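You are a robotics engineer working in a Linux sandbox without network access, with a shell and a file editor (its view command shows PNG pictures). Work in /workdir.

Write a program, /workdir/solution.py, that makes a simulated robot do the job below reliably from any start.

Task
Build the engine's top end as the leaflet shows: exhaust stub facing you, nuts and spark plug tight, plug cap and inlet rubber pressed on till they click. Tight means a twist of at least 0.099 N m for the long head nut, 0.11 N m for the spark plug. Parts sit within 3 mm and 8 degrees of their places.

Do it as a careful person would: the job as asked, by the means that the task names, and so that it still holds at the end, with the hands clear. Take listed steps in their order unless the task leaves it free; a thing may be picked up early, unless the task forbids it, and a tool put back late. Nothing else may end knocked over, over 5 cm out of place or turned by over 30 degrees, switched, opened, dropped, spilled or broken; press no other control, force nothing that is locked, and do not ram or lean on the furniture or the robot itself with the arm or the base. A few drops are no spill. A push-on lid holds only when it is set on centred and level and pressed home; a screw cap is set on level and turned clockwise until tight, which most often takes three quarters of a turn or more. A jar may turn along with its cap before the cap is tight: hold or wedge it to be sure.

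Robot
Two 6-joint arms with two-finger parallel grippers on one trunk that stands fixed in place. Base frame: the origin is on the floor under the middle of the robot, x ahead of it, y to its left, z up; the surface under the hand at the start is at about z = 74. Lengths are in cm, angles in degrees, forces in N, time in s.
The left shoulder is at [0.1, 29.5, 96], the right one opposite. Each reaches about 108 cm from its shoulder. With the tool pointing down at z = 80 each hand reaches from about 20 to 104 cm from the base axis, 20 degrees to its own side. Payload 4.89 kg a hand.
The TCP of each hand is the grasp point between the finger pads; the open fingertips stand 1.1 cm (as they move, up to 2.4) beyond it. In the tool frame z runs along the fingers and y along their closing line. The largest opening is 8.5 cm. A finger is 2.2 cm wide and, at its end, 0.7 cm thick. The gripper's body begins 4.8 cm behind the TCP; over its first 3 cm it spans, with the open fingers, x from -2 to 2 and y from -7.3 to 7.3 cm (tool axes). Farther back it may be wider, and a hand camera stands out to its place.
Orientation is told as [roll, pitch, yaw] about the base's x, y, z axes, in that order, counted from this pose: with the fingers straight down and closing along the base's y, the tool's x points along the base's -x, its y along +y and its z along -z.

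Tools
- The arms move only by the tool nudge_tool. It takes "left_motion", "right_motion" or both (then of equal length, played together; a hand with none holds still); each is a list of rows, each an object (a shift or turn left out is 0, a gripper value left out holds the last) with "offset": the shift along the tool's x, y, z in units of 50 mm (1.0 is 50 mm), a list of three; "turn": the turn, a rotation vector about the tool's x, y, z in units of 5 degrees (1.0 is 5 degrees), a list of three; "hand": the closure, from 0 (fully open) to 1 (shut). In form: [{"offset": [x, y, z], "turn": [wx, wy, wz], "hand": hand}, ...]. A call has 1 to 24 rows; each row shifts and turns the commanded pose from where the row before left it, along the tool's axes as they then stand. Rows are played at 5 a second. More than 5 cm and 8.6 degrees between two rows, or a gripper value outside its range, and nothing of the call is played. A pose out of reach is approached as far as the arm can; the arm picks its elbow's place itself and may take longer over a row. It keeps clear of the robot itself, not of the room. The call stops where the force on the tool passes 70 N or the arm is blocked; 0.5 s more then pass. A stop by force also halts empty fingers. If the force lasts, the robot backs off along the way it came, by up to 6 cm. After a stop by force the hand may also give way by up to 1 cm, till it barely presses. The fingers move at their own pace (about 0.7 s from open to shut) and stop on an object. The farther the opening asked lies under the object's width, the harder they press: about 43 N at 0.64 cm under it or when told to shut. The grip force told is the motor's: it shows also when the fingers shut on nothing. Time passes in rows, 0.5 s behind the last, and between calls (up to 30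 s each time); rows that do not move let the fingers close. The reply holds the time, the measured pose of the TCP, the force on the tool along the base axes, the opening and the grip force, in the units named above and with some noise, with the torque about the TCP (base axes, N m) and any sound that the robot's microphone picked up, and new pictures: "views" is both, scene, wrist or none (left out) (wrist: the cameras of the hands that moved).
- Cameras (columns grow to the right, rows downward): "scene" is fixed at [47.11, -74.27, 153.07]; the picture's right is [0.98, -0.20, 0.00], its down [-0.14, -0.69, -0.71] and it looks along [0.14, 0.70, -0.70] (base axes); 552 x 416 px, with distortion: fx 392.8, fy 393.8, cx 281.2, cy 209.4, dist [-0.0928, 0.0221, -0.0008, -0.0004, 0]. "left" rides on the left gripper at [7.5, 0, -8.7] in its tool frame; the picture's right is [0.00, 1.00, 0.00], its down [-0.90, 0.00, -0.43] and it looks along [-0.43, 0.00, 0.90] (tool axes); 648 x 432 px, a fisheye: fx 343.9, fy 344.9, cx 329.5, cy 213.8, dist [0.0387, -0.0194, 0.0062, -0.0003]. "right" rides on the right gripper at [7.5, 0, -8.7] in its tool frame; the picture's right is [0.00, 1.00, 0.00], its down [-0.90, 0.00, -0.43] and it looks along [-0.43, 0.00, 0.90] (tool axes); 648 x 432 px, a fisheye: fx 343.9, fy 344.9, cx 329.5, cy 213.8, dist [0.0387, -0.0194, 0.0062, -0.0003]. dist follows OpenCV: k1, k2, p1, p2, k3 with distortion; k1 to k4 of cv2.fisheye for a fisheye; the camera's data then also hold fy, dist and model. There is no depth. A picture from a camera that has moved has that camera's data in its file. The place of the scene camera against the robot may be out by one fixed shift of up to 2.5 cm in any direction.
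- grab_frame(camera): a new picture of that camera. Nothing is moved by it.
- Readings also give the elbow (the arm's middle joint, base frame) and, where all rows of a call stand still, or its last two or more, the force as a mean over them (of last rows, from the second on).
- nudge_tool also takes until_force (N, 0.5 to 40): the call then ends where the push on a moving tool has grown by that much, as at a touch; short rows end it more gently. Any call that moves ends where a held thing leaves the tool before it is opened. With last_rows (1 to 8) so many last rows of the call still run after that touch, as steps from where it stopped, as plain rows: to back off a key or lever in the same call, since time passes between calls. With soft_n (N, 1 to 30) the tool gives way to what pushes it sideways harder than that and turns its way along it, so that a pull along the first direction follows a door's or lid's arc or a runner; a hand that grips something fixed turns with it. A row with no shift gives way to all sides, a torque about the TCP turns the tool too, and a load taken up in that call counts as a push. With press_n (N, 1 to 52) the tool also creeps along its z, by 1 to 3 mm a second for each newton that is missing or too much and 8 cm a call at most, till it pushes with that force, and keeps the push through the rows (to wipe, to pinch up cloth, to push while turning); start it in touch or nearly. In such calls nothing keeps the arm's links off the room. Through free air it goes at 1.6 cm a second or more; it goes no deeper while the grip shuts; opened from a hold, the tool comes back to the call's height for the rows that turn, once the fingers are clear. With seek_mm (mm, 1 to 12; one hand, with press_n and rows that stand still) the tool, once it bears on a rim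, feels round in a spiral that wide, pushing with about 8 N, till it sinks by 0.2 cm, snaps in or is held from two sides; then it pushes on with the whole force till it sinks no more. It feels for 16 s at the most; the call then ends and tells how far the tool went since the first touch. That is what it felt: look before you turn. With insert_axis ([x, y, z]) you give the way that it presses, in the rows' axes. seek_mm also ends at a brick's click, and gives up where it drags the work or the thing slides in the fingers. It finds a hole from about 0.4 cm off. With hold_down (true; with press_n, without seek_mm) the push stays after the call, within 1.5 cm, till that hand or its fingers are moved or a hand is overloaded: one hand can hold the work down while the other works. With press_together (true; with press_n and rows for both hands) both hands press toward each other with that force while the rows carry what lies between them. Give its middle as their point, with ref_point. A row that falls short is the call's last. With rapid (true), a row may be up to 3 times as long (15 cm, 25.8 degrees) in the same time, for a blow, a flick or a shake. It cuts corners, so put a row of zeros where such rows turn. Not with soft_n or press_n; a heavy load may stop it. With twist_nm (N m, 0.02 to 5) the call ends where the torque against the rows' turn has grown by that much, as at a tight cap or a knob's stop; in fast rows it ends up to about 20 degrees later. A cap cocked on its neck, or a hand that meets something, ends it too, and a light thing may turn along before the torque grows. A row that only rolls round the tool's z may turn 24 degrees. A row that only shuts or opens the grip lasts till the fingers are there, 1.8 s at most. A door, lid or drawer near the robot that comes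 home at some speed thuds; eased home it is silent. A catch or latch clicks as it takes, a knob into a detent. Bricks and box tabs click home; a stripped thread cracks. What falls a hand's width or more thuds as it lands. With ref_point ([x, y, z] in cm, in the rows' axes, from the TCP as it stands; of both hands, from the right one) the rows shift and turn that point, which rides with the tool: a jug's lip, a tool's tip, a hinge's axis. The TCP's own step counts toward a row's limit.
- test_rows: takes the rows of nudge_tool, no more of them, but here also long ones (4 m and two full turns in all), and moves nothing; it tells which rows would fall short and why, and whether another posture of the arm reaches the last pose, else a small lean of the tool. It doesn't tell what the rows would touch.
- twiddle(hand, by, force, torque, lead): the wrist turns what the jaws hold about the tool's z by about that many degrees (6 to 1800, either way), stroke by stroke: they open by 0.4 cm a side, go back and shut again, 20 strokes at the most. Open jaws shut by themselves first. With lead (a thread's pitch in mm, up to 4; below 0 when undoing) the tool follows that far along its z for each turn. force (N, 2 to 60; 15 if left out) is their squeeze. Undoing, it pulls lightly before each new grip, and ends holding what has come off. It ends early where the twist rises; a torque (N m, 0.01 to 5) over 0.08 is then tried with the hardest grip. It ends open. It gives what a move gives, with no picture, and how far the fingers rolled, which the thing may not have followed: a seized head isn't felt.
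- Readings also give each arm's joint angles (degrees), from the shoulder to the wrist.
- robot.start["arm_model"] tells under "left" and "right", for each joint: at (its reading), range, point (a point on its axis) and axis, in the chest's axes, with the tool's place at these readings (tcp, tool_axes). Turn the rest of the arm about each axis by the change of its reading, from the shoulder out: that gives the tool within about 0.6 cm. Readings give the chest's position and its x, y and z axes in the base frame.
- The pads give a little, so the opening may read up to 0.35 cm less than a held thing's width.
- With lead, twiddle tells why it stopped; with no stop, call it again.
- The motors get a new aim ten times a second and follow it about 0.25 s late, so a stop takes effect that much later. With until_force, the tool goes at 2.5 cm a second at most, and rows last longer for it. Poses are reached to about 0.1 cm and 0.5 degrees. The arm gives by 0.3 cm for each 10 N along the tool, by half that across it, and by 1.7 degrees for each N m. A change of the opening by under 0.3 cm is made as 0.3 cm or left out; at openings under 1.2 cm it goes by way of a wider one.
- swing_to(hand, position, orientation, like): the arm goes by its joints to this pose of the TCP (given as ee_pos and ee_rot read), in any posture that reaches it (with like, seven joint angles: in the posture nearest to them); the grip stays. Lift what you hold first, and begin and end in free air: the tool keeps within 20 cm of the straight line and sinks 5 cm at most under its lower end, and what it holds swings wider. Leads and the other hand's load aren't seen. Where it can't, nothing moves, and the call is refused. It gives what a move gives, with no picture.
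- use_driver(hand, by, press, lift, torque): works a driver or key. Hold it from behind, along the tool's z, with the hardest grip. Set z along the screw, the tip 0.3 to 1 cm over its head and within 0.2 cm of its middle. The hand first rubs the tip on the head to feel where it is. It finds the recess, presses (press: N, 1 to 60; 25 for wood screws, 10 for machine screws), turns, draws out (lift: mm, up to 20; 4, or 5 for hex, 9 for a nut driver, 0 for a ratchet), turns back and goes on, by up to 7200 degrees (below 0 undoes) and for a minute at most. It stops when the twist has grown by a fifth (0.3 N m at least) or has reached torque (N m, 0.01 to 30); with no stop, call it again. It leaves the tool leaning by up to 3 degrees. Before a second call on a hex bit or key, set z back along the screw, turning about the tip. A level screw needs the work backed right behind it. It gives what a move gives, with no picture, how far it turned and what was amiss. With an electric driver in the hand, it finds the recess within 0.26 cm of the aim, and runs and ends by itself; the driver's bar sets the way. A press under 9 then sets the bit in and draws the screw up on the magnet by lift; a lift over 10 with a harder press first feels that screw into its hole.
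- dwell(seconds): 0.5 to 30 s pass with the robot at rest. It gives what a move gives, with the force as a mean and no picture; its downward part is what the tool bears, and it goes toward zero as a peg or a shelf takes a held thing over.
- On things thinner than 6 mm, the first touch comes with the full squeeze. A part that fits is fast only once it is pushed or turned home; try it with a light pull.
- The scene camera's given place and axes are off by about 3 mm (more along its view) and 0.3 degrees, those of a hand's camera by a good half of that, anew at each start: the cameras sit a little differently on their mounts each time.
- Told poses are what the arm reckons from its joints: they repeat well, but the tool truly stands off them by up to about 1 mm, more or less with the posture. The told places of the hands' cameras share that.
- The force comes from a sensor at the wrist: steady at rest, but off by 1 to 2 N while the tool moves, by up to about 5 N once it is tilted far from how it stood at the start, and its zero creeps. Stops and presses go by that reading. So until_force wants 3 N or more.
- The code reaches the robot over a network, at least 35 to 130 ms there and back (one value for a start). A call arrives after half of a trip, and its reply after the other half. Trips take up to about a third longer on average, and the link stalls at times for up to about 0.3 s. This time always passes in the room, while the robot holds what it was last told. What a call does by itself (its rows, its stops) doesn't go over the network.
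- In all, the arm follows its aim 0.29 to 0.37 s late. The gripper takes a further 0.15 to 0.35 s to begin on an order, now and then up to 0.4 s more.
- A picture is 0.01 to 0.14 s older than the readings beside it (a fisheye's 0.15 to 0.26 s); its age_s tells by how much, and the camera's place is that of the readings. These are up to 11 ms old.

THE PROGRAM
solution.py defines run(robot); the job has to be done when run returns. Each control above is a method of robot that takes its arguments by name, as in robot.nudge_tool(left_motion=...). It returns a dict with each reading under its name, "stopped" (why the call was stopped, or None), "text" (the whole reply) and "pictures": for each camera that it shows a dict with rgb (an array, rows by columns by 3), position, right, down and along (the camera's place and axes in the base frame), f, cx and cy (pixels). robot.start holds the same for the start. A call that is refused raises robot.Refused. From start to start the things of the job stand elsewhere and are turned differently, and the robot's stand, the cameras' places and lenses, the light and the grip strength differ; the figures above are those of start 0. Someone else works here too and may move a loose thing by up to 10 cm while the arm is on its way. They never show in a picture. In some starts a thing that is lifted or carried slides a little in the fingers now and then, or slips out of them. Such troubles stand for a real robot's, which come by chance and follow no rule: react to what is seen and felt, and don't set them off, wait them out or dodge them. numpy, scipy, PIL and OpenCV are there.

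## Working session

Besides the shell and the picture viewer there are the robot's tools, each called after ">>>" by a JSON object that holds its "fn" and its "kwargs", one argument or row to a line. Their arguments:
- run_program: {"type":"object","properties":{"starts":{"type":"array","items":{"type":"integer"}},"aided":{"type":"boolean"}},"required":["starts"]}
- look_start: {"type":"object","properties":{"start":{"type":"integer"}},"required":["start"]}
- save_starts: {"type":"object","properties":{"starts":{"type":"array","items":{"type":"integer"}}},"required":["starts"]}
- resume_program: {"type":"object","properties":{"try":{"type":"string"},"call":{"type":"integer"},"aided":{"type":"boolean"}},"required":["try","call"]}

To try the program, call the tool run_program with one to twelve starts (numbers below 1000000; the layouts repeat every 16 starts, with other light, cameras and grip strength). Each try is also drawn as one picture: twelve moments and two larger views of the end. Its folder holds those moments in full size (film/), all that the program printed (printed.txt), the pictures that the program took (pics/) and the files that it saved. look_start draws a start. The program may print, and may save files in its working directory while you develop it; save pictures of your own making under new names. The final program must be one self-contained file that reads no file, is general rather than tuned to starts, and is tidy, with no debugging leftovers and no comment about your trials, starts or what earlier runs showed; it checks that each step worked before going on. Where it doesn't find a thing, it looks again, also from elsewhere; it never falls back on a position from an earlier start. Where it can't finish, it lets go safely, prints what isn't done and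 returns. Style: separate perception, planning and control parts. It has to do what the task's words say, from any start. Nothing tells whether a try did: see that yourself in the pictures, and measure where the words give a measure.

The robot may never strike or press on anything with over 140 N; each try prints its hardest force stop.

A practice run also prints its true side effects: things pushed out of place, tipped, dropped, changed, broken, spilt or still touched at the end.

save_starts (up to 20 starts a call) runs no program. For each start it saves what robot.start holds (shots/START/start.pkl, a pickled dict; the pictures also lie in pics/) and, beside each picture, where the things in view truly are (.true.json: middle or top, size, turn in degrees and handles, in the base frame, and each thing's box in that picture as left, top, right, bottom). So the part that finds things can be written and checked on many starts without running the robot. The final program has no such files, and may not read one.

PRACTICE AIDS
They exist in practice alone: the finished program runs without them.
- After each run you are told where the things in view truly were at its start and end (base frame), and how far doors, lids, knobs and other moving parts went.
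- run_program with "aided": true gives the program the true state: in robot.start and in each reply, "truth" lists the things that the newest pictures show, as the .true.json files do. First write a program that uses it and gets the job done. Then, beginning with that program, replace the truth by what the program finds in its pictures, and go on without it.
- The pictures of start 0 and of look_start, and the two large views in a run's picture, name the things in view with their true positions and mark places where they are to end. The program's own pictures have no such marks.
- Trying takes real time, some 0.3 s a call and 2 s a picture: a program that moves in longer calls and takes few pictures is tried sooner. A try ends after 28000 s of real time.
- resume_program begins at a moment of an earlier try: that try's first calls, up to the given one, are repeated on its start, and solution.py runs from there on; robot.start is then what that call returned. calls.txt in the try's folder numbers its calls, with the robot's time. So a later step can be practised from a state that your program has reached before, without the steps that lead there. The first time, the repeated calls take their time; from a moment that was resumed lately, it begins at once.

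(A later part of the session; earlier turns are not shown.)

```bash
cd /workdir && cat src/a_geometry.py src/b_shapes.py
```

```text
import contextlib
import functools
import itertools
import math
from dataclasses import dataclass, replace

import cv2
import numpy as np
from scipy import ndimage
from scipy.spatial.transform import Rotation

# ======================================================================================
# Geometry: poses are 4 x 4 matrices, lengths are in cm, angles in degrees
# ======================================================================================

X, Y, Z = np.eye(3)


def unit(v):
    v = np.asarray(v, float)
    return v / np.maximum(np.linalg.norm(v, axis=-1, keepdims=True), 1e-12)


def pose(position=(0, 0, 0), axes=None):
    t = np.eye(4)
    t[:3, 3] = position
    if axes is not None:
        t[:3, :3] = axes
    return t


def shift(x=0.0, y=0.0, z=0.0):
    return pose((x, y, z))


def turn(axis, degrees):
    return pose(axes=Rotation.from_rotvec(unit(axis) * math.radians(degrees)).as_matrix())


def inverse(t):
    return pose(-t[:3, :3].T @ t[:3, 3], t[:3, :3].T)


def apply(t, points):
    return np.asarray(points, float) @ t[:3, :3].T + t[:3, 3]


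def moved(t, offset):
    return pose(t[:3, 3] + offset, t[:3, :3])


def nearest_rotation(matrix):
    u, _, vt = np.linalg.svd(matrix)
    return u @ vt


def rotation_between(a, b):
    """Rotation vector (base axes, radians) that takes the axes of pose a to those of pose b."""
    return Rotation.from_matrix(b[:3, :3] @ a[:3, :3].T).as_rotvec()


def blend(a, b, share):
    """The pose that lies this share of the way from a to b."""
    spin = Rotation.from_rotvec(share * rotation_between(a, b)).as_matrix()
    return pose(a[:3, 3] + share * (b[:3, 3] - a[:3, 3]), spin @ a[:3, :3])


def gap(a, b):
    """The distance and the angle between two poses."""
    return float(np.linalg.norm(b[:3, 3] - a[:3, 3])), math.degrees(np.linalg.norm(rotation_between(a, b)))


def angle_between(u, v):
    return math.degrees(math.acos(np.clip(unit(u) @ unit(v), -1, 1)))


def heading(direction):
    return math.degrees(math.atan2(direction[1], direction[0]))


def level(degrees):
    return np.array([math.cos(math.radians(degrees)), math.sin(math.radians(degrees)), 0.0])


def wrap(degrees, period=360.0):
    return (degrees + period / 2) % period - period / 2


def flat_distance(a, b):
    return math.hypot(a[0] - b[0], a[1] - b[1])


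def upright(position, yaw=0.0):
    return pose(position) @ turn(Z, yaw)


def ramp(values, low, high):
    return np.clip((values - low) / (high - low), 0, 1)


def lattice(reach, step, heights=(0.0,)):
    """Offsets on a level square grid."""
    span = np.arange(-round(reach / step), round(reach / step) + 1) * step
    return np.array(list(itertools.product(span, span, heights)))


def circle(radius, x=0.0, y=0.0, corners=32, phase=0.0):
    a = np.radians(phase) + np.arange(corners) * 2 * np.pi / corners
    return np.c_[x + radius * np.cos(a), y + radius * np.sin(a)]


def hexagon(across_flats):
    return circle(across_flats / math.sqrt(3), corners=6, phase=30)


def rectangle(x0, x1, y0, y1):
    return np.array([[x0, y0], [x1, y0], [x1, y1], [x0, y1]], float)


def rounded_square(side, radius):
    a = np.radians([q * 90 + k * 18 for q in range(4) for k in range(6)])
    middles = np.repeat([[1, 1], [-1, 1], [-1, -1], [1, -1]], 6, axis=0) * (side / 2 - radius)
    return middles + radius * np.c_[np.cos(a), np.sin(a)]


class Prism:
    """A convex outline drawn up from z0 to z1, narrowed to `taper` at the top and set at `place`.

    tone is +1 for a thing brighter than its background, -1 for a darker one, 0 if it may be either.
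    edges names those worth looking for: t(op), b(ottom), s(ides).
    """

    def __init__(self, outline, z0, z1, taper=1.0, place=np.eye(4), tone=0, edges='tbs'):
        middle = outline.mean(0)
        low = np.c_[outline, np.full(len(outline), z0)]
        high = np.c_[middle + (outline - middle) * taper, np.full(len(outline), z1)]
        self.low, self.high = apply(place, low), apply(place, high)
        self.up = place[:3, 2]
        self.sides = unit(np.cross(np.roll(self.low, -1, 0) - self.low, self.high - self.low))
        self.normals = np.vstack([self.sides, self.up, -self.up])
        self.offsets = np.sum(self.normals * np.vstack([self.low, self.high[:1], self.low[:1]]), 1)
        self.tone, self.edges = tone, edges
        corners = np.r_[self.low, self.high]
        self.wire = np.r_[corners, (corners + np.r_[np.roll(self.low, 1, 0), np.roll(self.high, 1, 0)]) / 2]

    def segments(self):
        """Each edge as (start, end, normal of one face, normal of the other, tone, always shown)."""
        for i, side in enumerate(self.sides):
            j = (i + 1) % len(self.sides)
            if 't' in self.edges:
                yield self.high[i], self.high[j], self.up, side, self.tone, False
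            if 'b' in self.edges:
                yield self.low[i], self.low[j], -self.up, side, self.tone, False
            if 's' in self.edges:
                yield self.low[i], self.high[i], self.sides[i - 1], side, self.tone, False

    def distance(self, points):
        """A lower bound of the distance from the solid, negative inside."""
        return (points @ self.normals.T - self.offsets).max(-1)

    def hides(self, points, eye, grown=-0.02):
        start = points @ self.normals.T - self.offsets - grown
        rate = (eye - points) @ self.normals.T
        crossing = -start / np.where(np.abs(rate) < 1e-9, 1e-9, rate)
        enter = np.where(rate < 0, crossing, 0).max(1)
        leave = np.where(rate >= 0, crossing, 1).min(1)
        return np.maximum(enter, 0) < np.minimum(leave, 1)


class Mark:
    """An outline on a flat face that looks up (or down): a hole or a patch. tone is that of its inside."""

    def __init__(self, outline, z, tone=-1, facing=1):
        self.points = np.c_[outline, np.full(len(outline), z)]
        self.tone, self.facing = tone, facing

    def segments(self):
        for a, b in zip(self.points, np.roll(self.points, -1, 0)):
            yield a, b, Z * self.facing, unit(np.cross(b - a, Z)), self.tone, True


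class Line:
    """A single edge that shows from the side `facing`; tone is that of the side away from `outward`."""

    def __init__(self, start, end, facing, outward, tone):
        self.edge = np.array(start, float), np.array(end, float), facing, outward, tone, True

    def segments(self):
        yield self.edge


class Shape:
    """A rigid thing made of prisms and marks, with its edges sampled every `spacing`.

    `guards` are prisms that hide nothing but are to be kept clear of.
    """

    def __init__(self, pieces, spacing=0.25, guards=()):
        self.solids, self.guards = [p for p in pieces if isinstance(p, Prism)], list(guards)
        rows = []
        for a, b, first, second, tone, mark in (s for p in pieces for s in p.segments()):
            count = max(1, round(np.linalg.norm(b - a) / spacing))
            for k in range(count):
                rows.append(np.r_[a + (b - a) * (k + 0.5) / count, unit(b - a), first, second, tone, mark])
        rows = np.array(rows).reshape(-1, 14)
        self.points, self.tangents, self.first, self.second = (rows[:, i:i + 3] for i in (0, 3, 6, 9))
        self.tones, self.marks = rows[:, 12], rows[:, 13] > 0
        self.creases = np.sum(self.first * self.second, 1) < 0.68
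        self.corners = np.vstack([np.r_[s.low, s.high] for s in self.solids] or [self.points])
        self.box = self.corners.min(0), self.corners.max(0)

    def relief(self):
        """The same shape without the low slab that other things may lie on."""
        return Shape([solid for solid in self.solids if solid.high[:, 2].max() > 1.0], 5.0)

    def hides(self, points, eye, grown=-0.02):
        hidden = np.zeros(len(points), bool)
        middle, size = (self.box[0] + self.box[1]) / 2, np.linalg.norm(self.box[1] - self.box[0]) / 2
        near = np.linalg.norm(np.cross(unit(points - eye), middle - eye), axis=1) < size + 0.2
        if near.any():
            hidden[near] = np.any([solid.hides(points[near], eye, grown) for solid in self.solids] or [hidden[near]], 0)
        return hidden

    def distance(self, points, beyond=np.inf):
        """A lower bound of each point's distance from the shape, which is only rough past `beyond`."""
        distance = np.linalg.norm(np.maximum(np.maximum(self.box[0] - points, points - self.box[1]), 0), axis=-1)
        near = distance < beyond
        if near.any():
            distance[near] = np.min([s.distance(points[near]) for s in self.solids + self.guards], 0)
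        return distance

    def edges_seen_from(self, eye, creases=True):
        """Points, tangents, outward directions and tones of the edges that show from `eye`."""
        toward = eye - self.points
        first, second = np.sum(self.first * toward, 1) > 0, np.sum(self.second * toward, 1) > 0
        outline = (first != second) & ~self.marks
        shown = outline | (self.marks & first) | (creases & self.creases & first & second & ~self.marks)
        shown[shown] = ~self.hides(self.points[shown], eye)
        outward = np.where(self.marks[:, None], self.second, self.first + self.second)
        return self.points[shown], self.tangents[shown], unit(outward[shown]), (self.tones * (outline | self.marks))[shown]


def hidden_by(placed, points, eye):
    """Which of the points these (shape, pose) pairs hide from `eye`."""
    hidden = np.zeros(len(points), bool)
    for shape, place in placed:
        back = inverse(place)
        hidden[~hidden] = shape.hides(apply(back, points[~hidden]), apply(back, eye))
    return hidden


class Assembly:
    """Some (shape, pose) pairs that are seen as one shape."""

    def __init__(self, placed):
        self.placed = placed

    def edges_seen_from(self, eye, creases=True):
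        edges = []
        for shape, place in self.placed:
            points, tangents, outward, tones = shape.edges_seen_from(apply(inverse(place), eye), creases)
            points = apply(place, points)
            shown = ~hidden_by([other for other in self.placed if other[0] is not shape], points, eye)
            edges.append((points[shown], tangents[shown] @ place[:3, :3].T, outward[shown] @ place[:3, :3].T, tones[shown]))
        return [np.concatenate(column) for column in zip(*edges)]


# ======================================================================================
# What the hand and the things of the job look like
# ======================================================================================

DOWN = pose(axes=np.diag([-1.0, 1.0, -1.0]))
CAMERA_MOUNT = pose((7.5, 0, -8.7)) @ turn(Y, -25.5) @ turn(Z, 90)
FULL_OPENING = 8.53


def fingertip(width):
    """How far the fingertips stand beyond the TCP at this opening."""
    return float(np.interp(width, [0, 1.7, 2.5, 3.4, 4.25, 5.4, 6.44, 7.5, 8.53],
                           [2.42, 2.44, 2.41, 2.35, 2.26, 2.08, 1.85, 1.53, 1.1]))


def open_pad_edges():
    """The sharp edges of the fully open fingers, against which a hand camera's seat is measured."""
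    lines = []
    for s in (-1, 1):
        lines += [Line((1.1, s * 4.421, -2.5), (1.1, s * 4.421, 0.6), X, s * Y, -1),
                  Line((1.1, s * 4.935, -2.5), (1.1, s * 4.935, -0.4), X, s * Y, 1),
                  Line((1.1, s * 4.515, -2.584), (1.1, s * 4.815, -2.584), X, -Z, 1),
                  Line((-1.1, s * 4.275, -2.3), (-1.1, s * 4.275, 0.6), X, -s * Y, -1),
                  Line((-0.7, s * 4.265, 1.153), (0.7, s * 4.265, 1.153), X, Z, -1),
                  Line((1.0, s * 4.315, 0.964), (1.0, s * 4.515, 0.964), X, Z, -1)]
    return Shape(lines, 0.05)


@functools.lru_cache(maxsize=None)
def hand_shape(width):
    """The fingers, their links and the gripper's body as the hand's own camera sees them."""
    tip, half = fingertip(width), width / 2
    pieces = [Prism(rectangle(-2.0, 2.0, -7.3, 7.3), -9.0, -5.6, edges='')]
    for s in (-1, 1):
        pieces += [Prism(rectangle(-1.1, 1.1, *sorted((s * half, s * (half + 0.75)))), tip - 3.75, tip, edges=''),
                   Prism(rectangle(-0.8, 0.8, *sorted((s * half, s * (half + 1.4)))), tip - 4.5, tip - 0.6, edges=''),
                   Prism(rectangle(-1.95, 1.95, *sorted((s * (half + 0.2), s * (half + 3.4)))), -8.0, tip - 3.7, edges='')]
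    return Shape(pieces)


def hand_spheres(width):
    """Spheres (x, y, z, radius in the tool frame) that cover the fingers, the gripper and its camera."""
    tip, half = fingertip(width), width / 2
    finger = [(x, half + 0.38, tip - 0.38 - 0.7 * k, 0.38) for x in (-0.72, 0, 0.72) for k in range(5)]
    finger += [(x, half + y, tip, 0.0) for x in (-1.1, 1.1) for y in (0, 0.75)]
    finger += [(0, half + 0.7, tip - 1.4, 0.8), (0, half + 0.9, tip - 2.6, 0.95), (0, half + 1.4, tip - 4.0, 1.3),
               (0, half + 2.4, tip - 5.2, 1.3), (0, 5.7, -6.9, 1.4), (0, 5.6, -8.6, 1.4)]
    finger += [(x, (half + 0.75) * k + 1.3 * (1 - k), (tip - 4.45) * k - 7.7 * (1 - k), 0.8)
               for x in (-1.2, 1.2) for k in (1, 0.7, 0.4)]
    finger += [(0, 1.3, -6.8, 2.0), (0, 3.6, -7.3, 2.0)]
    body = [(0, 0, -11.2, 4.0), (0, 0, -14.5, 4.2), (0, 0, -17.5, 4.2), (-3.9, 0, -10, 2.0), (4.5, 0, -10.5, 2.0), (7.9, 0, -9.7, 2.4)]
    return np.array(finger + [(x, -y, z, r) for x, y, z, r in finger] + body, float)


STUDS = [(-2.9, 2.9), (2.9, -2.9), (2.9, 2.9), (-2.9, -2.9)]
DOWEL_STUDS = STUDS[:2]
STUD_TOP, DECK, PISTON_TOP = 23.67, 13.8, 18.65
SPIGOT, SPIGOT_TOP, SPIGOT_FOOT = (0.0, -9.82), 13.19, 12.0
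PLATE_TOP, BOARD_TOP, RAIL_TOP = 0.78, 0.9, 1.7
PLATE = rectangle(-6.03, 6.03, -14.87, 7.85)
SLAB, RAIL = rectangle(-14.52, 14.52, -12, 12), -4.02
WASHER_SPOTS = (-8.25, -2.75, 2.75, 8.25)
LEAFLET_LEAN = 61.6


def engine_shape():
    """The crankcase on its plate; the origin is on the table under the piston."""
    def along_x(y, z):
        return shift(0, y, z) @ turn(Y, 90)
    pieces = [Prism(rounded_square(8.84, 1.0), DECK - 0.6, DECK, edges='t'),
              Prism(circle(1.96), DECK, PISTON_TOP, edges='ts'),
              Prism(circle(1.05, *SPIGOT), SPIGOT_FOOT, SPIGOT_TOP, edges='ts'), Mark(circle(0.86, *SPIGOT), SPIGOT_TOP),
              Prism(circle(2.05, *SPIGOT), SPIGOT_FOOT - 1.5, SPIGOT_FOOT, edges=''),
              Prism(PLATE, 0, PLATE_TOP, edges='t'),
              Prism(rectangle(-4.1, 4.1, -4.1, 4.1), 8, DECK - 0.6, edges=''),
              Prism(circle(5.8), -4.0, 4.0, place=along_x(0, 7.13), edges='s'),
              Prism(circle(4.4), -4.95, 4.95, place=along_x(0, 7.13), edges='tb', tone=-1),
              Prism(circle(4.6), -3.4, 3.4, place=along_x(-8.67, 6.68))]
    for stud in STUDS:
        pieces += [Prism(circle(0.37, *stud, 16), DECK, STUD_TOP - 0.35, edges='s'),
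                   Prism(circle(0.37, *stud, 16), STUD_TOP - 0.35, STUD_TOP, taper=0.81, edges='ts')]
    pieces += [Prism(rectangle(-4.65, 4.65, y - 0.7, y + 0.7), PLATE_TOP, 4.05, edges='') for y in (-9.95, 3.05)]
    bolts = [Prism(circle(5.6, corners=12), -4.4, 4.4, place=along_x(0, 7.13)),
             Prism(circle(4.2, corners=12), -3.85, 3.85, place=along_x(-8.67, 6.68))]
    bolts += [Prism(circle(0.55, x, y, 6), PLATE_TOP, 1.25) for x in (-5.05, 5.05) for y in (-13.9, 6.9)]
    return Shape(pieces, guards=bolts)


def board_shape():
    """The board with the washers' rail, a block and some pegs."""
    pegs = [(3.0, y, 0.28) for y in WASHER_SPOTS] + [(-10.45, 2.9, 0.28), (-10.45, 8.4, 0.28), (10.55, 2.0, 0.45)]
    return Shape([Prism(SLAB, 0, BOARD_TOP, edges='t'),
                  Prism(rectangle(RAIL - 0.39, RAIL + 0.39, -10, 10), BOARD_TOP, RAIL_TOP, edges='t'),
                  Prism(rectangle(9.3, 11.8, 7.25, 9.75), BOARD_TOP, 2.5, edges='ts'), Mark(circle(0.71, 10.55, 8.5), 2.5)]
                 + [Prism(circle(r, x, y, 8), BOARD_TOP, RAIL_TOP, edges='') for x, y, r in pegs], 0.5)


def rack_shape():
    return Shape([Prism(rectangle(-6, 6, -13.5, 13.5), 0, BOARD_TOP, edges='t')]
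                 + [Prism(rectangle(x - 0.38, x + 0.38, -12.5, 12.5), BOARD_TOP, RAIL_TOP, edges='t') for x in (-1.6, 1.6)], 0.5)


def leaflet_shape():
    """The leaflet on its stand; the origin is the middle of its lower edge."""
    return Shape([Prism(rectangle(0, 30.6, -21.2, 21.2), -6, 0, place=turn(Y, -LEAFLET_LEAN), tone=1, edges='t')], 1.0)


def gasket_shape(side, bore, hole, tone):
    return Shape([Prism(rounded_square(side, 1.0), 0, 0.2, tone=tone, edges='t'), Mark(circle(bore), 0.2, -tone)]
                 + [Mark(circle(hole, *stud), 0.2) for stud in STUDS])


def barrel_shape():
    stub = shift(z=2.7) @ turn(Y, -90)
    return Shape([Prism(rounded_square(8.05, 1.05), 6.65, 6.8, tone=1, edges='t'), Mark(circle(2.0), 6.8),
                  Prism(rounded_square(9.6, 1.27), 0.2, 6.65, edges='t'),
                  Prism(circle(1.65), 6.7, 7.3, place=stub), Prism(circle(1.35), 4.8, 6.7, place=stub, edges='s')]
                 + [Mark(circle(0.58, *stud), 6.8) for stud in STUDS])


def head_shape():
    pieces = [Prism(rounded_square(9.6, 1.2), 0, 1.2), Prism(circle(1.4), 1.2, 2.56, edges='ts'), Mark(circle(0.71), 2.56)]
    pieces += [Mark(circle(0.44, *stud), 1.2) for stud in STUDS]
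    for s in (-1, 1):
        fins = [rectangle(-3.67, 3.67, s * 4.5 - 0.12, s * 4.5 + 0.12)]
        fins += [rectangle(*sorted((s * 2.0, s * 4.68)), y - 0.12, y + 0.12) for y in (-1.2, 0, 1.2)]
        pieces += [Prism(fin, 1.2, 2.54, edges='ts') for fin in fins]
    return Shape(pieces)


def tube_shape(outline, bore, height, tone, squash=(1, 1)):
    inner = circle(bore) * squash
    return Shape([Prism(outline * squash, 0, height, tone=tone), Mark(inner, height, 0), Mark(inner, 0, 0, facing=-1)], 0.1)


def washer_shape():
    return Shape([Prism(circle(0.89), 0, 0.2, edges='t'), Mark(circle(0.45), 0.2, 0)], 0.1)


def cap_shape():
    return Shape([Prism(circle(1.03), 0, 4.24, tone=1, edges='bs'), Mark(circle(0.63), 0, facing=-1),
                  Prism(circle(1.03), 4.24, 4.8, taper=0.54, tone=1, edges='ts')], 0.1)


def plug_shape():
    return Shape([Prism(circle(0.5), 0, 0.3, taper=1.32, edges='bs'), Prism(circle(0.66), 0.3, 1.2, edges='s'),
                  Prism(circle(0.95), 1.2, 1.65, edges='bs'), Prism(hexagon(2.1), 1.65, 2.6),
                  Prism(circle(0.57), 2.6, 5.2, tone=1, edges='ts'), Prism(circle(0.15, corners=12), 5.2, 5.9, edges='ts')], 0.1)


def lying(length, radius):
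    """The pose of a rod that lies along x, from the spot under its middle."""
    return shift(z=radius) @ turn(Y, 90) @ shift(z=-length / 2)


@dataclass(frozen=True, eq=False)
class Kind:
    """A sort of thing. Its origin is the middle of the end that goes on first, and z points up once it is fitted."""
    name: str
    shape: Shape
    cue: callable                     # how like it a colour (light, red, yellow) is, from 0 to 1
    patch: np.ndarray                 # the outline of that colour from above ...
    patch_height: float               # ... at this height
    yaws: range                       # the turns in which that outline is tried
    period: float = 360.0             # the thing looks the same when turned by this much
    height: float = 0.0               # given for the parts
    radius: float = 0.0               # given for the small parts, which may lie on their sides
    tint: tuple = (0.33, 0.34, 0.33)  # the colour channel in which its edges' tones hold


def blue(light, red, yellow):
    return ramp(-red - yellow, 0.25, 0.5)


def wooden(light, red, yellow):
    return ramp(np.maximum(yellow, -red), 0.05, 0.14) * ramp(light, -0.15, 0.05)


def bright(light, red, yellow):
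    return ramp(light, 0.1, 0.5) * ramp(-yellow, -0.12, 0.02)


def steely(light, red, yellow):
    return ramp(light - 2 * yellow, -0.2, 0.6)


def dark(light, red, yellow):
    return ramp(-light, 0.1, 0.8) * ramp(yellow, -0.28, -0.14)


def speck(light, red, yellow):
    dents = cv2.morphologyEx(light, cv2.MORPH_BLACKHAT, cv2.getStructuringElement(cv2.MORPH_ELLIPSE, (17, 17)))
    return ramp(cv2.dilate(dents, np.ones((3, 3))), 0.1, 0.7) * ramp(yellow, -0.32, -0.18)


def green(light, red, yellow):
    return ramp(0.7 * yellow - red, 0.2, 0.4)


def coppery(light, red, yellow):
    orange = ramp(red, 0.14, 0.3) * ramp(yellow - red, -0.15, 0)
    return np.maximum(orange, ramp(light - yellow, 0.1, 0.5) * ramp(red, -0.03, 0.01))


def greyish(light, red, yellow):
    return (np.abs(light) < 0.4) & (np.abs(red) < 0.06) & (np.abs(yellow) < 0.08)


def brassy(light, red, yellow):
    return ramp(yellow - 1.5 * np.maximum(red - 0.12, 0), 0.24, 0.45)


def scarlet(light, red, yellow):
    return ramp(red, 0.45, 0.7)


ROUND, SQUARE, OBLONG, HALF_TURN, FACING = range(1), range(0, 90, 6), range(0, 180, 15), range(0, 180, 4), range(-20, 21, 4)
ENGINE = Kind('crankcase', engine_shape(), blue, PLATE, PLATE_TOP, FACING)
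LEAFLET = Kind('leaflet', leaflet_shape(), bright, rectangle(0, 2, -21.2, 21.2), 0.3, FACING)
BOARD = Kind('washer board', board_shape(), wooden, SLAB, BOARD_TOP, HALF_TURN)
RACK = Kind('gasket rack', rack_shape(), wooden, rectangle(-6, 6, -13.5, 13.5), BOARD_TOP, HALF_TURN, 180)
GREEN = Kind('green gasket', gasket_shape(8.8, 2.15, 0.635, 1), green, rounded_square(8.8, 1), 0.2, SQUARE, 90, 0.2, 0, (-1, 1, 0))
COPPER = Kind('copper gasket', gasket_shape(8.0, 2.05, 0.446, 0), coppery, rounded_square(8, 1), 0.2, SQUARE, 90, 0.2)
BARREL = Kind('barrel', barrel_shape(), bright, rounded_square(8.05, 1), 6.8, SQUARE, 360, 6.8)
HEAD = Kind('head', head_shape(), bright, rounded_square(9.6, 1.2), 1.2, SQUARE, 180, 2.56)
WASHER = Kind('washer', washer_shape(), steely, circle(0.9), 0.2, ROUND, 1, 0.2)
RUBBER = Kind('inlet rubber', tube_shape(circle(1.8), 1.23, 3.0, -1), dark, circle(1.8), 1.8, ROUND, 1, 3.0, 1.8)
SQUEEZED_RUBBER = tube_shape(circle(1.8), 1.23, 3.0, -1, (1, 0.89))
DOWEL = Kind('dowel', tube_shape(circle(0.59), 0.425, 1.6, 0), speck, circle(0.7), 0.7, ROUND, 1, 1.6, 0.59)
NUT = Kind('head nut', tube_shape(hexagon(1.3), 0.4, 2.8, 1), brassy, rectangle(-1.4, 1.4, -0.7, 0.7), 0.7, OBLONG, 60,
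           2.8, 0.65, (0.5, 0.5, -1))
PLUG = Kind('spark plug', plug_shape(), bright, rectangle(-1.7, 1.7, -0.6, 0.6), 1.1, OBLONG, 60, 5.9, 1.05)
CAP = Kind('plug cap', cap_shape(), scarlet, rectangle(-2.4, 2.4, -1, 1), 1.1, OBLONG, 1, 4.8, 1.03, (1, -0.5, -0.5))


@dataclass(frozen=True, eq=False)
class Place:
    """Where a part belongs on the crankcase. The heights are those of the part's foot."""
    kind: Kind
    spot: tuple
    entry: float     # here it meets what guides it
    release: float   # here it is let go
    seat: float      # here it is home
    slack: float     # this much above `release` it is as good as down


MIDDLE = (0.0, 0.0)
LEAFLET_STEPS = [Place(RUBBER, SPIGOT, SPIGOT_TOP, SPIGOT_FOOT, SPIGOT_FOOT, 0.75),
                 *(Place(DOWEL, stud, STUD_TOP, 14.7, 13.3, 0.5) for stud in DOWEL_STUDS),
                 Place(GREEN, MIDDLE, STUD_TOP, PISTON_TOP + 0.45, DECK, 0.5),
                 Place(BARREL, MIDDLE, STUD_TOP, 13.9, 14.0, 0.5),
                 Place(COPPER, MIDDLE, STUD_TOP, 21.15, 20.8, 0.3),
                 Place(HEAD, MIDDLE, STUD_TOP, 20.9, 21.0, 0.4),
                 *(Place(WASHER, stud, STUD_TOP, 22.85, 22.2, 0.25) for stud in STUDS),
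                 *(Place(NUT, stud, STUD_TOP, 22.9, 22.4, 0.45) for stud in STUDS),
                 Place(PLUG, MIDDLE, 23.56, 22.6, 22.36, 0.65),
                 Place(CAP, MIDDLE, 28.26, 25.0, 25.0, 1.5)]
```

```bash
cd /workdir && cat src/c_fit.py src/d_find.py
```

```text
# ======================================================================================
# Perception: pictures, and fitting a shape's edges to them
# ======================================================================================

def sample(image, uv):
    """Bilinear values of an image at the pixels uv (any leading dimensions)."""
    flat = np.nan_to_num(uv, nan=-9.0).reshape(-1, 2).astype(np.float32)
    width = 1000
    padded = np.resize(flat, (-(-len(flat) // width), width, 2))
    values = cv2.remap(image, padded, None, cv2.INTER_LINEAR, borderMode=cv2.BORDER_REPLICATE)
    return values.reshape((-1,) + image.shape[2:])[:len(flat)].reshape(uv.shape[:-1] + image.shape[2:])


class View:
    """A fisheye picture with the pose of its camera (x right, y down, z ahead) and of the hand that bears it."""

    def __init__(self, picture, camera, tool, width):
        self.rgb = np.asarray(picture['rgb'], np.float32)
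        self.focal = np.array([picture['f'], picture['fy']], float)
        self.centre = np.array([picture['cx'], picture['cy']], float)
        self.distortion = np.array(picture['dist'], float)[:4]
        self.tool, self.width = tool, round(width, 1)
        self.camera, self.eye = camera, camera[:3, 3]
        self.size = np.array(self.rgb.shape[1::-1])
        self.smooth = cv2.GaussianBlur(self.rgb, (0, 0), 0.7)
        self.cache = {}

    def seat(self, mount):
        """Puts the camera at a newly measured pose in the tool frame."""
        self.camera = self.tool @ mount
        self.eye = self.camera[:3, 3]

    def project(self, points):
        local = (points - self.eye) @ self.camera[:3, :3]
        radius = np.maximum(np.hypot(local[..., 0], local[..., 1]), 1e-9)
        theta = np.minimum(np.arctan2(radius, local[..., 2]), 1.5)
        k, t = self.distortion, theta * theta
        bent = theta * (1 + t * (k[0] + t * (k[1] + t * (k[2] + t * k[3]))))
        return local[..., :2] * (bent / radius)[..., None] * self.focal + self.centre

    def rays(self, uv):
        xy = (np.asarray(uv, float) - self.centre) / self.focal
        bent = np.maximum(np.linalg.norm(xy, axis=-1, keepdims=True), 1e-9)
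        theta, k = bent, self.distortion
        for _ in range(5):
            t = theta * theta
            theta = bent / (1 + t * (k[0] + t * (k[1] + t * (k[2] + t * k[3]))))
        return np.concatenate([xy / bent * np.sin(theta), np.cos(theta)], -1) @ self.camera[:3, :3].T

    def on_level(self, uv, z):
        rays = self.rays(uv)
        return self.eye + rays * (z - self.eye[2]) / np.minimum(rays[..., 2:], -1e-3)

    def inside(self, uv, margin=4):
        return np.all((uv >= margin) & (uv <= self.size - 1 - margin), -1)

    def shades(self, uv):
        """Light, red and yellow of each pixel, as log ratios to the greyish colour that prevails at the pixels uv."""
        logs = np.log(self.smooth + 10)
        some = sample(logs, uv)
        middle = np.median(some[np.argsort(np.ptp(some, axis=1))[:len(some) // 2 + 1]], 0)
        for _ in range(3):
            middle = np.median(some[np.argsort(np.ptp(some - middle, axis=1))[:len(some) // 2 + 1]], 0)
        return (logs - middle) @ np.array([[1 / 3, 1, 0.5], [1 / 3, -1, 0.5], [1 / 3, 0, -1]], np.float32)

    def behind_hand(self, points, grown=0.1):
        to_tool = inverse(self.tool)
        return hand_shape(self.width).hides(apply(to_tool, points), apply(to_tool, self.eye), grown)

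    def covered_by(self, placed):
        """A mask of the pixels that these (shape, pose) pairs cover."""
        mask = np.zeros(self.rgb.shape[:2], np.uint8)
        for shape, place in placed:
            for solid in shape.solids:
                points = apply(place, solid.wire)
                points = points[unit(points - self.eye) @ self.camera[:3, 2] > 0.15]
                if len(points) > 2:
                    hull = cv2.convexHull(np.round(8 * self.project(points)).astype(np.int32))
                    cv2.fillConvexPoly(mask, hull, 1, shift=3)
        return mask


@dataclass
class Fit:
    pose: np.ndarray
    support: float
    count: int
    spread: np.ndarray = None


class EdgeFitter:
    """Finds the pose of a shape from its edges in some views.

    `tint` weighs red, green and blue into the channel in which the shape's tones hold.
    `others` are (shape, pose) pairs that may hide it. With `riding`, poses count from each view's tool.
    """

    def __init__(self, shape, views, tint=(0.33, 0.34, 0.33), others=(), creases=True, riding=False, hand=True):
        self.shape, self.views, self.others = shape, views, others
        self.tint, self.creases, self.riding, self.hand = np.array(tint, np.float32), creases, riding, hand

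    def edges(self, view, place):
        """The visible edge points (in the shape's frame), their normals in the picture and their tones."""
        place = view.tool @ place if self.riding else place
        points, tangents, outward, tones = self.shape.edges_seen_from(apply(inverse(place), view.eye), self.creases)
        world = apply(place, points)
        uv = view.project(world)
        along = view.project(apply(place, points + 0.02 * tangents)) - uv
        out = view.project(apply(place, points + 0.02 * outward)) - uv
        normals = unit(along[:, ::-1] * [1, -1])
        normals *= np.where(np.sum(normals * out, 1) < 0, -1, 1)[:, None]
        scale = 0.02 * view.focal[0] / np.linalg.norm(world - view.eye, axis=1)
        keep = view.inside(uv) & (np.linalg.norm(along, axis=1) > 0.2 * scale)
        if self.hand:
            keep &= ~view.behind_hand(world)
        keep[keep] = ~hidden_by(self.others, world[keep], view.eye)
        return points[keep], normals[keep], tones[keep]

    def strength(self, change, tones):
        """How much a colour change per pixel (outward) looks like an edge of these tones."""
        signed = np.maximum(-tones * (change @ self.tint), 0)
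        return np.where(tones == 0, np.sqrt(np.mean(change ** 2, -1)), signed)

    def search(self, starts, offsets, blur=1.5, keep=1):
        """The best-looking poses among `starts` each moved by each of `offsets`, as (score, pose)."""
        found = []
        for place in starts:
            total, count = np.zeros(len(offsets)), 0
            for view in self.views:
                points, normals, tones = self.edges(view, place)
                if not len(points):
                    continue
                thin = max(1, len(points) // 150)
                points, normals, tones = points[::thin], normals[::thin], tones[::thin]
                if blur not in view.cache:
                    view.cache[blur] = cv2.GaussianBlur(view.rgb, (0, 0), blur)
                trial = apply(place, points) + offsets[:, None]
                uv = view.project(apply(view.tool, trial) if self.riding else trial)
                change = sample(view.cache[blur], uv + blur * normals) - sample(view.cache[blur], uv - blur * normals)
                strength = self.strength(change, tones)
                total += np.sum(strength / (strength + 25), 1)
                count += len(points)
            best = int(np.argmax(total))
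            found.append((total[best] / (count + 10), moved(place, offsets[best])))
        return sorted(found, key=lambda f: -f[0])[:keep]

    def match(self, view, uv, normals, tones, reach):
        """Distance to the likeliest edge along each normal, and that edge's strength."""
        steps = np.arange(-reach - 1.5, reach + 1.6, 0.5)
        line = uv[:, None] + steps[:, None] * normals[:, None]
        beside = normals[:, None, ::-1] * [1, -1]
        profile = sum(sample(view.smooth, line + k * beside) for k in (-1, 0, 1)) / 3
        strength = self.strength(profile[:, 2:] - profile[:, :-2], tones[:, None])
        steps = steps[2:-2]
        before, middle, after = strength[:, :-2], strength[:, 1:-1], strength[:, 2:]
        merit = np.where((middle >= before) & (middle > after), middle / (middle + 12), 0) * np.exp(-0.7 * (steps / reach) ** 2)
        best = np.argmax(merit, 1)
        pick = np.arange(len(uv)), best
        bend = np.minimum(before[pick] - 2 * middle[pick] + after[pick], -1e-6)
        distance = steps[best] + 0.25 * np.clip((before[pick] - after[pick]) / bend, -1, 1)
        return distance, np.where(merit[pick] > 0, middle[pick], 0)

    def refine(self, place, freedom, reaches=(5, 4, 3, 2, 2, 1.5), about=None):
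        """Least squares on edge distances. freedom: how far the pose may be off, in x, y, z and about them."""
        freedom = np.maximum(np.asarray(freedom, float), 1e-4) * np.r_[1, 1, 1, np.radians([1, 1, 1])]
        prior, total = np.diag(freedom ** -2.0), np.zeros(6)
        support, count, information = 0.0, 0, prior
        for reach in reaches:
            pivot = place[:3, 3] if about is None else about
            slopes, distances, strengths = [np.zeros((0, 6))], [np.zeros(0)], [np.zeros(0)]
            for view in self.views:
                points, normals, tones = self.edges(view, place)
                if not len(points):
                    continue
                frame = view.tool if self.riding else np.eye(4)
                points = apply(place, points)
                uv = view.project(apply(frame, points))
                distance, strength = self.match(view, uv, normals, tones, reach)
                slope = np.stack([np.sum((view.project(apply(frame, points + 1e-3 * e)) - uv) * normals, 1) * 1e3
                                  for e in (X, Y, Z)], 1)
                slopes.append(np.c_[slope, np.cross(points - pivot, slope)])
                distances.append(distance)
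                strengths.append(strength)
            slope, distance, strength = np.vstack(slopes), np.concatenate(distances), np.concatenate(strengths)
            step = np.zeros(6)
            for _ in range(4):
                weight = strength ** 2 / (strength ** 2 + 36) / (1 + ((distance - slope @ step) / (0.3 * reach)) ** 2) ** 2
                information = prior + (slope.T * weight) @ slope
                step = np.linalg.solve(information, (slope.T * weight) @ distance - prior @ total)
            total += step
            spin = pose(axes=Rotation.from_rotvec(step[3:]).as_matrix())
            place = pose(pivot + step[:3]) @ spin @ pose(-pivot) @ place
            count = len(distance)
            support = float(np.sum((np.abs(distance - slope @ step) < 1.0) & (strength > 3)) / (count + 5))
        return Fit(place, support, count, np.sqrt(np.diag(np.linalg.inv(information))))


# ======================================================================================
# Perception: finding the things of the job
# ======================================================================================

def measure_mount(views):
    """The camera's pose in the tool frame, from pictures that show the fully open fingers."""
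    fitter = EdgeFitter(open_pad_edges(), views, riding=True, hand=False)
    rough = fitter.search([np.eye(4)], lattice(0.5, 0.05, (-0.4, -0.2, 0, 0.2, 0.4)), 1.0)[0][1]
    fit = fitter.refine(rough, (0.3, 0.3, 0.3, 0.15, 0.15, 0.15), (3, 2, 2, 1.5), about=CAMERA_MOUNT[:3, 3])
    return inverse(fit.pose) @ inverse(views[0].tool) @ views[0].camera


@dataclass(eq=False)
class Thing:
    kind: Kind
    pose: np.ndarray
    contrast: float = 1.0  # how its colour stands out
    support: float = 1.0   # the share of its edges that were seen
    fitted: bool = False

    @property
    def belief(self):
        return self.contrast * self.support

    @property
    def small(self):
        """Whether it is light enough to give way to a finger."""
        return not self.fitted and (self.kind.radius > 0 or self.kind is WASHER)

    @property
    def middle(self):
        return apply(self.pose, (0, 0, self.kind.height / 2))


class World:
    """What is known of the table and the things on it."""

    def __init__(self, table):
        self.table, self.outline, self.things = table, None, []

    def inland(self, spot):
        """How far a spot lies within the table's outline."""
        return np.inf if self.outline is None else cv2.pointPolygonTest(self.outline, (float(spot[0]), float(spot[1])), True)

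    @property
    def engine(self):
        return self.loose(ENGINE)[0].pose

    def loose(self, kind):
        return [thing for thing in self.things if thing.kind is kind and not thing.fitted]

    def placed(self, without=()):
        return [(thing.kind.shape, thing.pose) for thing in self.things if thing not in without]

    def relief(self, without=()):
        """All that may hide a thing which lies on the table or on a slab."""
        return [(thing.kind.shape.relief if thing.kind in (ENGINE, BOARD, RACK) else thing.kind.shape, thing.pose)
                for thing in self.things if thing not in without]

    def floor(self, spots):
        """The height of the table, or of the slab on it, at these spots (x, y)."""
        spots = np.asarray(spots, float)[..., :2]
        heights = np.full(spots.shape[:-1], self.table)
        for thing in self.things:
            if thing.kind in (ENGINE, BOARD, RACK):
                local = (spots - thing.pose[:2, 3]) @ thing.pose[:2, :2]
                on = np.all((local > thing.kind.patch.min(0)) & (local < thing.kind.patch.max(0)), -1)
                heights = np.where(on, self.table + thing.kind.patch_height, heights)
        return heights


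class Mosaic:
    """Views laid onto a level grid, in which patches of a kind's colour are looked for."""

    STEP = 0.25

    def __init__(self, views, low, high, table):
        self.views = views
        self.grid = np.stack(np.meshgrid(*(np.arange(a, b, self.STEP) for a, b in zip(low, high)), indexing='ij'), -1)
        self.hands = [view.covered_by([(hand_shape(view.width), view.tool)]) for view in views]
        around = pose(np.r_[np.add(low, high) / 2, table])
        self.shades = []
        for view, hand in zip(views, self.hands):
            uv = view.project(apply(around, lattice(45, 1.5)))
            uv = uv[view.inside(uv) & (sample(hand, uv) == 0)]
            self.shades.append(view.shades(np.r_[uv, [view.centre]]))

    def layer(self, cue, heights, hiders):
        """The cue's mean over the views at these heights, and how well each cell is seen (0 to 1)."""
        points = np.dstack([self.grid, np.broadcast_to(heights, self.grid.shape[:2])])
        total, seen = 0.0, 1e-6
        for view, hand, shades in zip(self.views, self.hands, self.shades):
            clear = 1 - cv2.dilate(hand | view.covered_by(hiders), np.ones((3, 3))).astype(np.float32)
            uv = view.project(points)
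            weight = sample(clear, uv) * view.inside(uv) * (2000 / np.sum((points - view.eye) ** 2, -1)) ** 1.5
            total = total + weight * sample(cue(*shades.transpose(2, 0, 1)).astype(np.float32), uv)
            seen = seen + weight
        return (total / seen).astype(np.float32), (seen / (seen + 0.3)).astype(np.float32)

    def table_outline(self, table):
        """The rectangle round the largest plain area."""
        plain = ndimage.binary_opening(self.layer(greyish, table, [])[0] > 0.55, np.ones((9, 9)))
        labels, count = ndimage.label(plain)
        if count:
            cells = self.grid[labels == 1 + np.argmax(np.bincount(labels.flat)[1:])]
            return cv2.boxPoints(cv2.minAreaRect(cells.astype(np.float32)))
        return None

    def patches(self, kind, heights, hiders):
        """Where the kind's patch stands out most from its surroundings, as (contrast, x, y, yaw)."""
        layer, seen = self.layer(kind.cue, heights + kind.patch_height, hiders)
        size = np.linalg.norm(kind.patch, axis=1).max()
        moat = round(0.45 * kind.radius / self.STEP)
        rim = moat + int(np.clip(0.6 * size, 0.75, 1.75) / self.STEP)
        half = int(size / self.STEP) + rim + 1
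        bearings = np.degrees(np.arctan2(*np.mgrid[-half:half + 1, -half:half + 1]))
        bands = [np.abs(wrap(bearings - a, 180)) < 23 for a in (0, 45, 90, 135)] if kind.yaws is ROUND else [1]

        def mean(kernel, slack):
            kernel = kernel / kernel.sum()
            return cv2.filter2D(layer * seen, -1, kernel) / (cv2.filter2D(seen, -1, kernel) + slack)
        contrasts = []
        for yaw in kind.yaws:
            corners = kind.patch @ turn(Z, yaw)[:2, :2].T / self.STEP + half
            inside = cv2.fillConvexPoly(np.zeros(bearings.shape, np.float32), np.round(8 * corners[:, ::-1]).astype(np.int32), 1, shift=3)
            away = ndimage.distance_transform_edt(1 - inside)
            around = ((away > moat + 0.2) & (away < rim + 0.2)).astype(np.float32)
            contrasts.append(mean(inside, 0.15) - np.max([mean(around * band, 0.01) for band in bands], 0))
        best, turned = np.max(contrasts, 0), np.take(kind.yaws, np.argmax(contrasts, 0))
        tops = (best == ndimage.maximum_filter(best, int(max(size, 1.2) / self.STEP) * 2 - 1)) & (best > 0.04)
        return sorted(zip(best[tops], *self.grid[tops].T, turned[tops]), reverse=True)


def rests(kind, world, x, y, yaw):
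    """For each way in which a thing may rest on a level floor, its poses with its patch at x, y and turned by yaw."""
    floor = float(world.floor((x, y)))
    if not kind.radius:
        heights = [world.table] if kind.height == 0 else [floor] + [world.table + RAIL_TOP] * (kind.height < 0.5)
        alike = range(0, int(kind.period), 360 if kind.yaws is FACING else kind.yaws.stop)
        return [[upright((x, y, z), yaw + a) for z in heights for a in alike]]
    turns = range(0, 180, 20) if kind.yaws is ROUND else (-12, 0, 12)
    ends = (0, 180) if kind in (PLUG, CAP) else (0,)
    on_side = [upright((x, y, floor), yaw + a + end) @ lying(kind.height, kind.radius) for a in turns for end in ends]
    on_end = [upright((x, y, floor), a) for a in np.arange(0, kind.period, 20)]
    return [on_side] if kind is PLUG else [on_side, on_end]


def views_of(point, views, hiders, most):
    """The nearest views that show a point."""
    def shows(view):
        spot = np.array([point])
        return view.inside(view.project(spot), 15)[0] and not view.behind_hand(spot)[0] and not hidden_by(hiders, spot, view.eye)[0]
    return sorted(filter(shows, views), key=lambda view: np.linalg.norm(view.eye - point))[:most]


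def best_fit(fitter, starts, reach, freedom, heights=(0.0,)):
    """The best fit that grows from any of the starting poses, each of which may be off by `reach`."""
    pixel = np.mean([np.linalg.norm(view.eye - (view.tool @ starts[0] if fitter.riding else starts[0])[:3, 3]) / view.focal[0]
                     for view in fitter.views])
    blur = 1.5 if reach < 20 * pixel else 3.0
    rough = fitter.search(starts, lattice(reach, max(1.4 * blur * pixel, reach / 14), heights), blur, keep=3)
    return max((fitter.refine(place, freedom) for score, place in rough if score > 0.8 * rough[0][0] - 1e-9),
               key=lambda fit: fit.support)


def leanings(kind, place):
    """A pose tipped about its middle, a little and a little more, to all sides."""
    middle = pose(apply(place, (0, 0, kind.height / 2)))
    ways = range(0, 360, 45) if place[2, 2] > 0.7 else (heading(place[:3, 2]) + a for a in (90, 270))
    return [place] + [middle @ turn(level(way), lean) @ inverse(middle) @ place for way in ways for lean in (11, 23)]


def fit_loose(kind, views, world, spot, reach, hiders):
    """Fits a thing that rests near spot (x, y, yaw): on a level floor, or leaning if that suits the pictures better."""
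    fitter = EdgeFitter(kind.shape, views, kind.tint, hiders)
    fits = [best_fit(fitter, starts, reach, (0.5, 0.5, 0.03, 0.3, 0.3, 8)) for starts in rests(kind, world, *spot)]
    best = max(fits, key=lambda fit: fit.support)
    if kind.radius and best.support < 0.85:
        leaning = max((best_fit(fitter, leanings(kind, fit.pose), 0.6, (0.5, 0.5, 0.4, 8, 8, 8), (-0.6, -0.3, 0, 0.3, 0.6))
                       for fit in fits), key=lambda fit: fit.support)
        if leaning.support > best.support + 0.1 and leaning.pose[2, 3] > world.table:
            return leaning
    return best


def detect(kind, mosaic, world, most):
    """Things that may be of this kind and are not known yet, the likeliest first."""
    ignored = [thing for thing in world.things if thing.kind in (BOARD, RACK) and kind.height < 0.5]
    hiders = world.relief(ignored)
    heights = world.floor(mosaic.grid) if kind.radius else world.table + (RAIL_TOP if kind.height == 0.2 else 0)
    things = []
    patches = [patch for patch in mosaic.patches(kind, heights, hiders) if kind is LEAFLET or world.inland(patch[1:3]) > 0]
    for contrast, x, y, yaw in patches[:most]:
        views = views_of((x, y, world.floor((x, y)) + kind.patch_height + 0.3), mosaic.views, hiders, 4)
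        if views:
            fit = fit_loose(kind, views, world, (x, y, yaw), {ENGINE: 5, LEAFLET: 8}.get(kind, 1.2), hiders)
            thing = Thing(kind, fit.pose, contrast, fit.support)
            if all(shape.distance(apply(inverse(place), [thing.middle]))[0] > 0.7 * kind.radius or not kind.radius for shape, place in hiders):
                things.append(thing)
    return sorted(things, key=lambda thing: -thing.belief)


def is_sure(thing):
    """Whether a find from close views can be trusted."""
    return thing.support > 0.45 and (thing.belief > 0.1 or not thing.small)


def fit_again(thing, view, world):
    """The fit of a known thing that is seen from a new place, near where it was."""
    fitter = EdgeFitter(thing.kind.shape, [view], thing.kind.tint, world.relief([thing]))
    return best_fit(fitter, [thing.pose], 0.4, (0.2, 0.2, 0.005, 0.1, 0.1, 1))


def fit_held(kind, view, hold):
    """The fit of a held part in the tool frame: near `hold`, unless the picture plainly shows that it has slid down."""
    fitter = EdgeFitter(SQUEEZED_RUBBER if kind is RUBBER else kind.shape, [view], kind.tint, riding=True)
    if kind is RUBBER:
        hold = hold @ turn(Z, heading(hold[1]) - 90)
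    holds = [hold @ turn(Z, a) for a in ((0, 15, 30, 45) if kind.period == 60 else (0,))]
    holds.append(fitter.search(holds, np.outer(np.linspace(-0.25, 0.25, 11), X), 1.0)[0][1])
    steady = max((fitter.refine(place, (0.15, 0.03, 0.01, 0.5, 1, 0.5), (3, 2, 2, 1.5)) for place in holds),
                 key=lambda fit: fit.support - 0.3 * gap(fit.pose, hold)[0])
    if steady.support > 0.65:
        return steady
    pads, down = shift(z=fingertip(view.width) - 0.5), -view.tool[2, :3] * [1, 0, 1]
    starts = [pads @ turn(Y, a) @ inverse(pads) @ moved(steady.pose, k * down) for a in range(-24, 25, 6) for k in (0.2, 0.5, 0.8, 1.1)]
    rough = fitter.search(starts, lattice(0.2, 0.05)[:, [0, 2, 1]], 1.0, keep=5)
    slid = max((fitter.refine(place, (0.2, 0.03, 0.2, 0.5, 4, 0.5), (3, 2, 2, 1.5)) for _, place in rough), key=lambda fit: fit.support)
    return slid if slid.support > steady.support + 0.3 and slid.count > 0.8 * steady.count else steady


def fit_engine(views, world, hiders=()):
    """The fit of the crankcase with the barrel and the head as far as they are on."""
    body = [thing for thing in world.things if thing.kind is ENGINE or thing.fitted and thing.kind in (BARREL, HEAD)]
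    shape = Assembly([(thing.kind.shape, inverse(world.engine) @ thing.pose) for thing in body])
    fitter = EdgeFitter(shape, views, others=world.placed(body) + list(hiders))
    return best_fit(fitter, [world.engine], 0.5, (0.3, 0.3, 0.01, 0.03, 0.03, 0.3))


def fit_on_engine(place, frame, views, world):
    """The fit, in the crankcase's frame, of a part that sits anywhere on its guide; `frame` is its pose at height 0."""
    engine = fit_engine(views, world, [(place.kind.shape, world.engine @ shift(z=place.seat) @ frame)]).pose
    others = [(shape, engine @ inverse(world.engine) @ where) for shape, where in world.placed()]
    fitter = EdgeFitter(place.kind.shape, views, place.kind.tint, others)
    starts = [engine @ shift(z=height) @ frame @ turn(Z, a) for a in ((0, 20, 40) if place.kind.period == 60 else (0,))
              for height in np.arange(place.seat, place.entry + 0.3, 0.25)]
    rough = fitter.search(starts, lattice(0.1, 0.1), 1.0, keep=3)
    fit = max((fitter.refine(start, (0.1, 0.1, 0.2, 3, 3, 3), (3, 2, 2, 1.5)) for _, start in rough), key=lambda fit: fit.support)
    return replace(fit, pose=inverse(engine) @ fit.pose)
```

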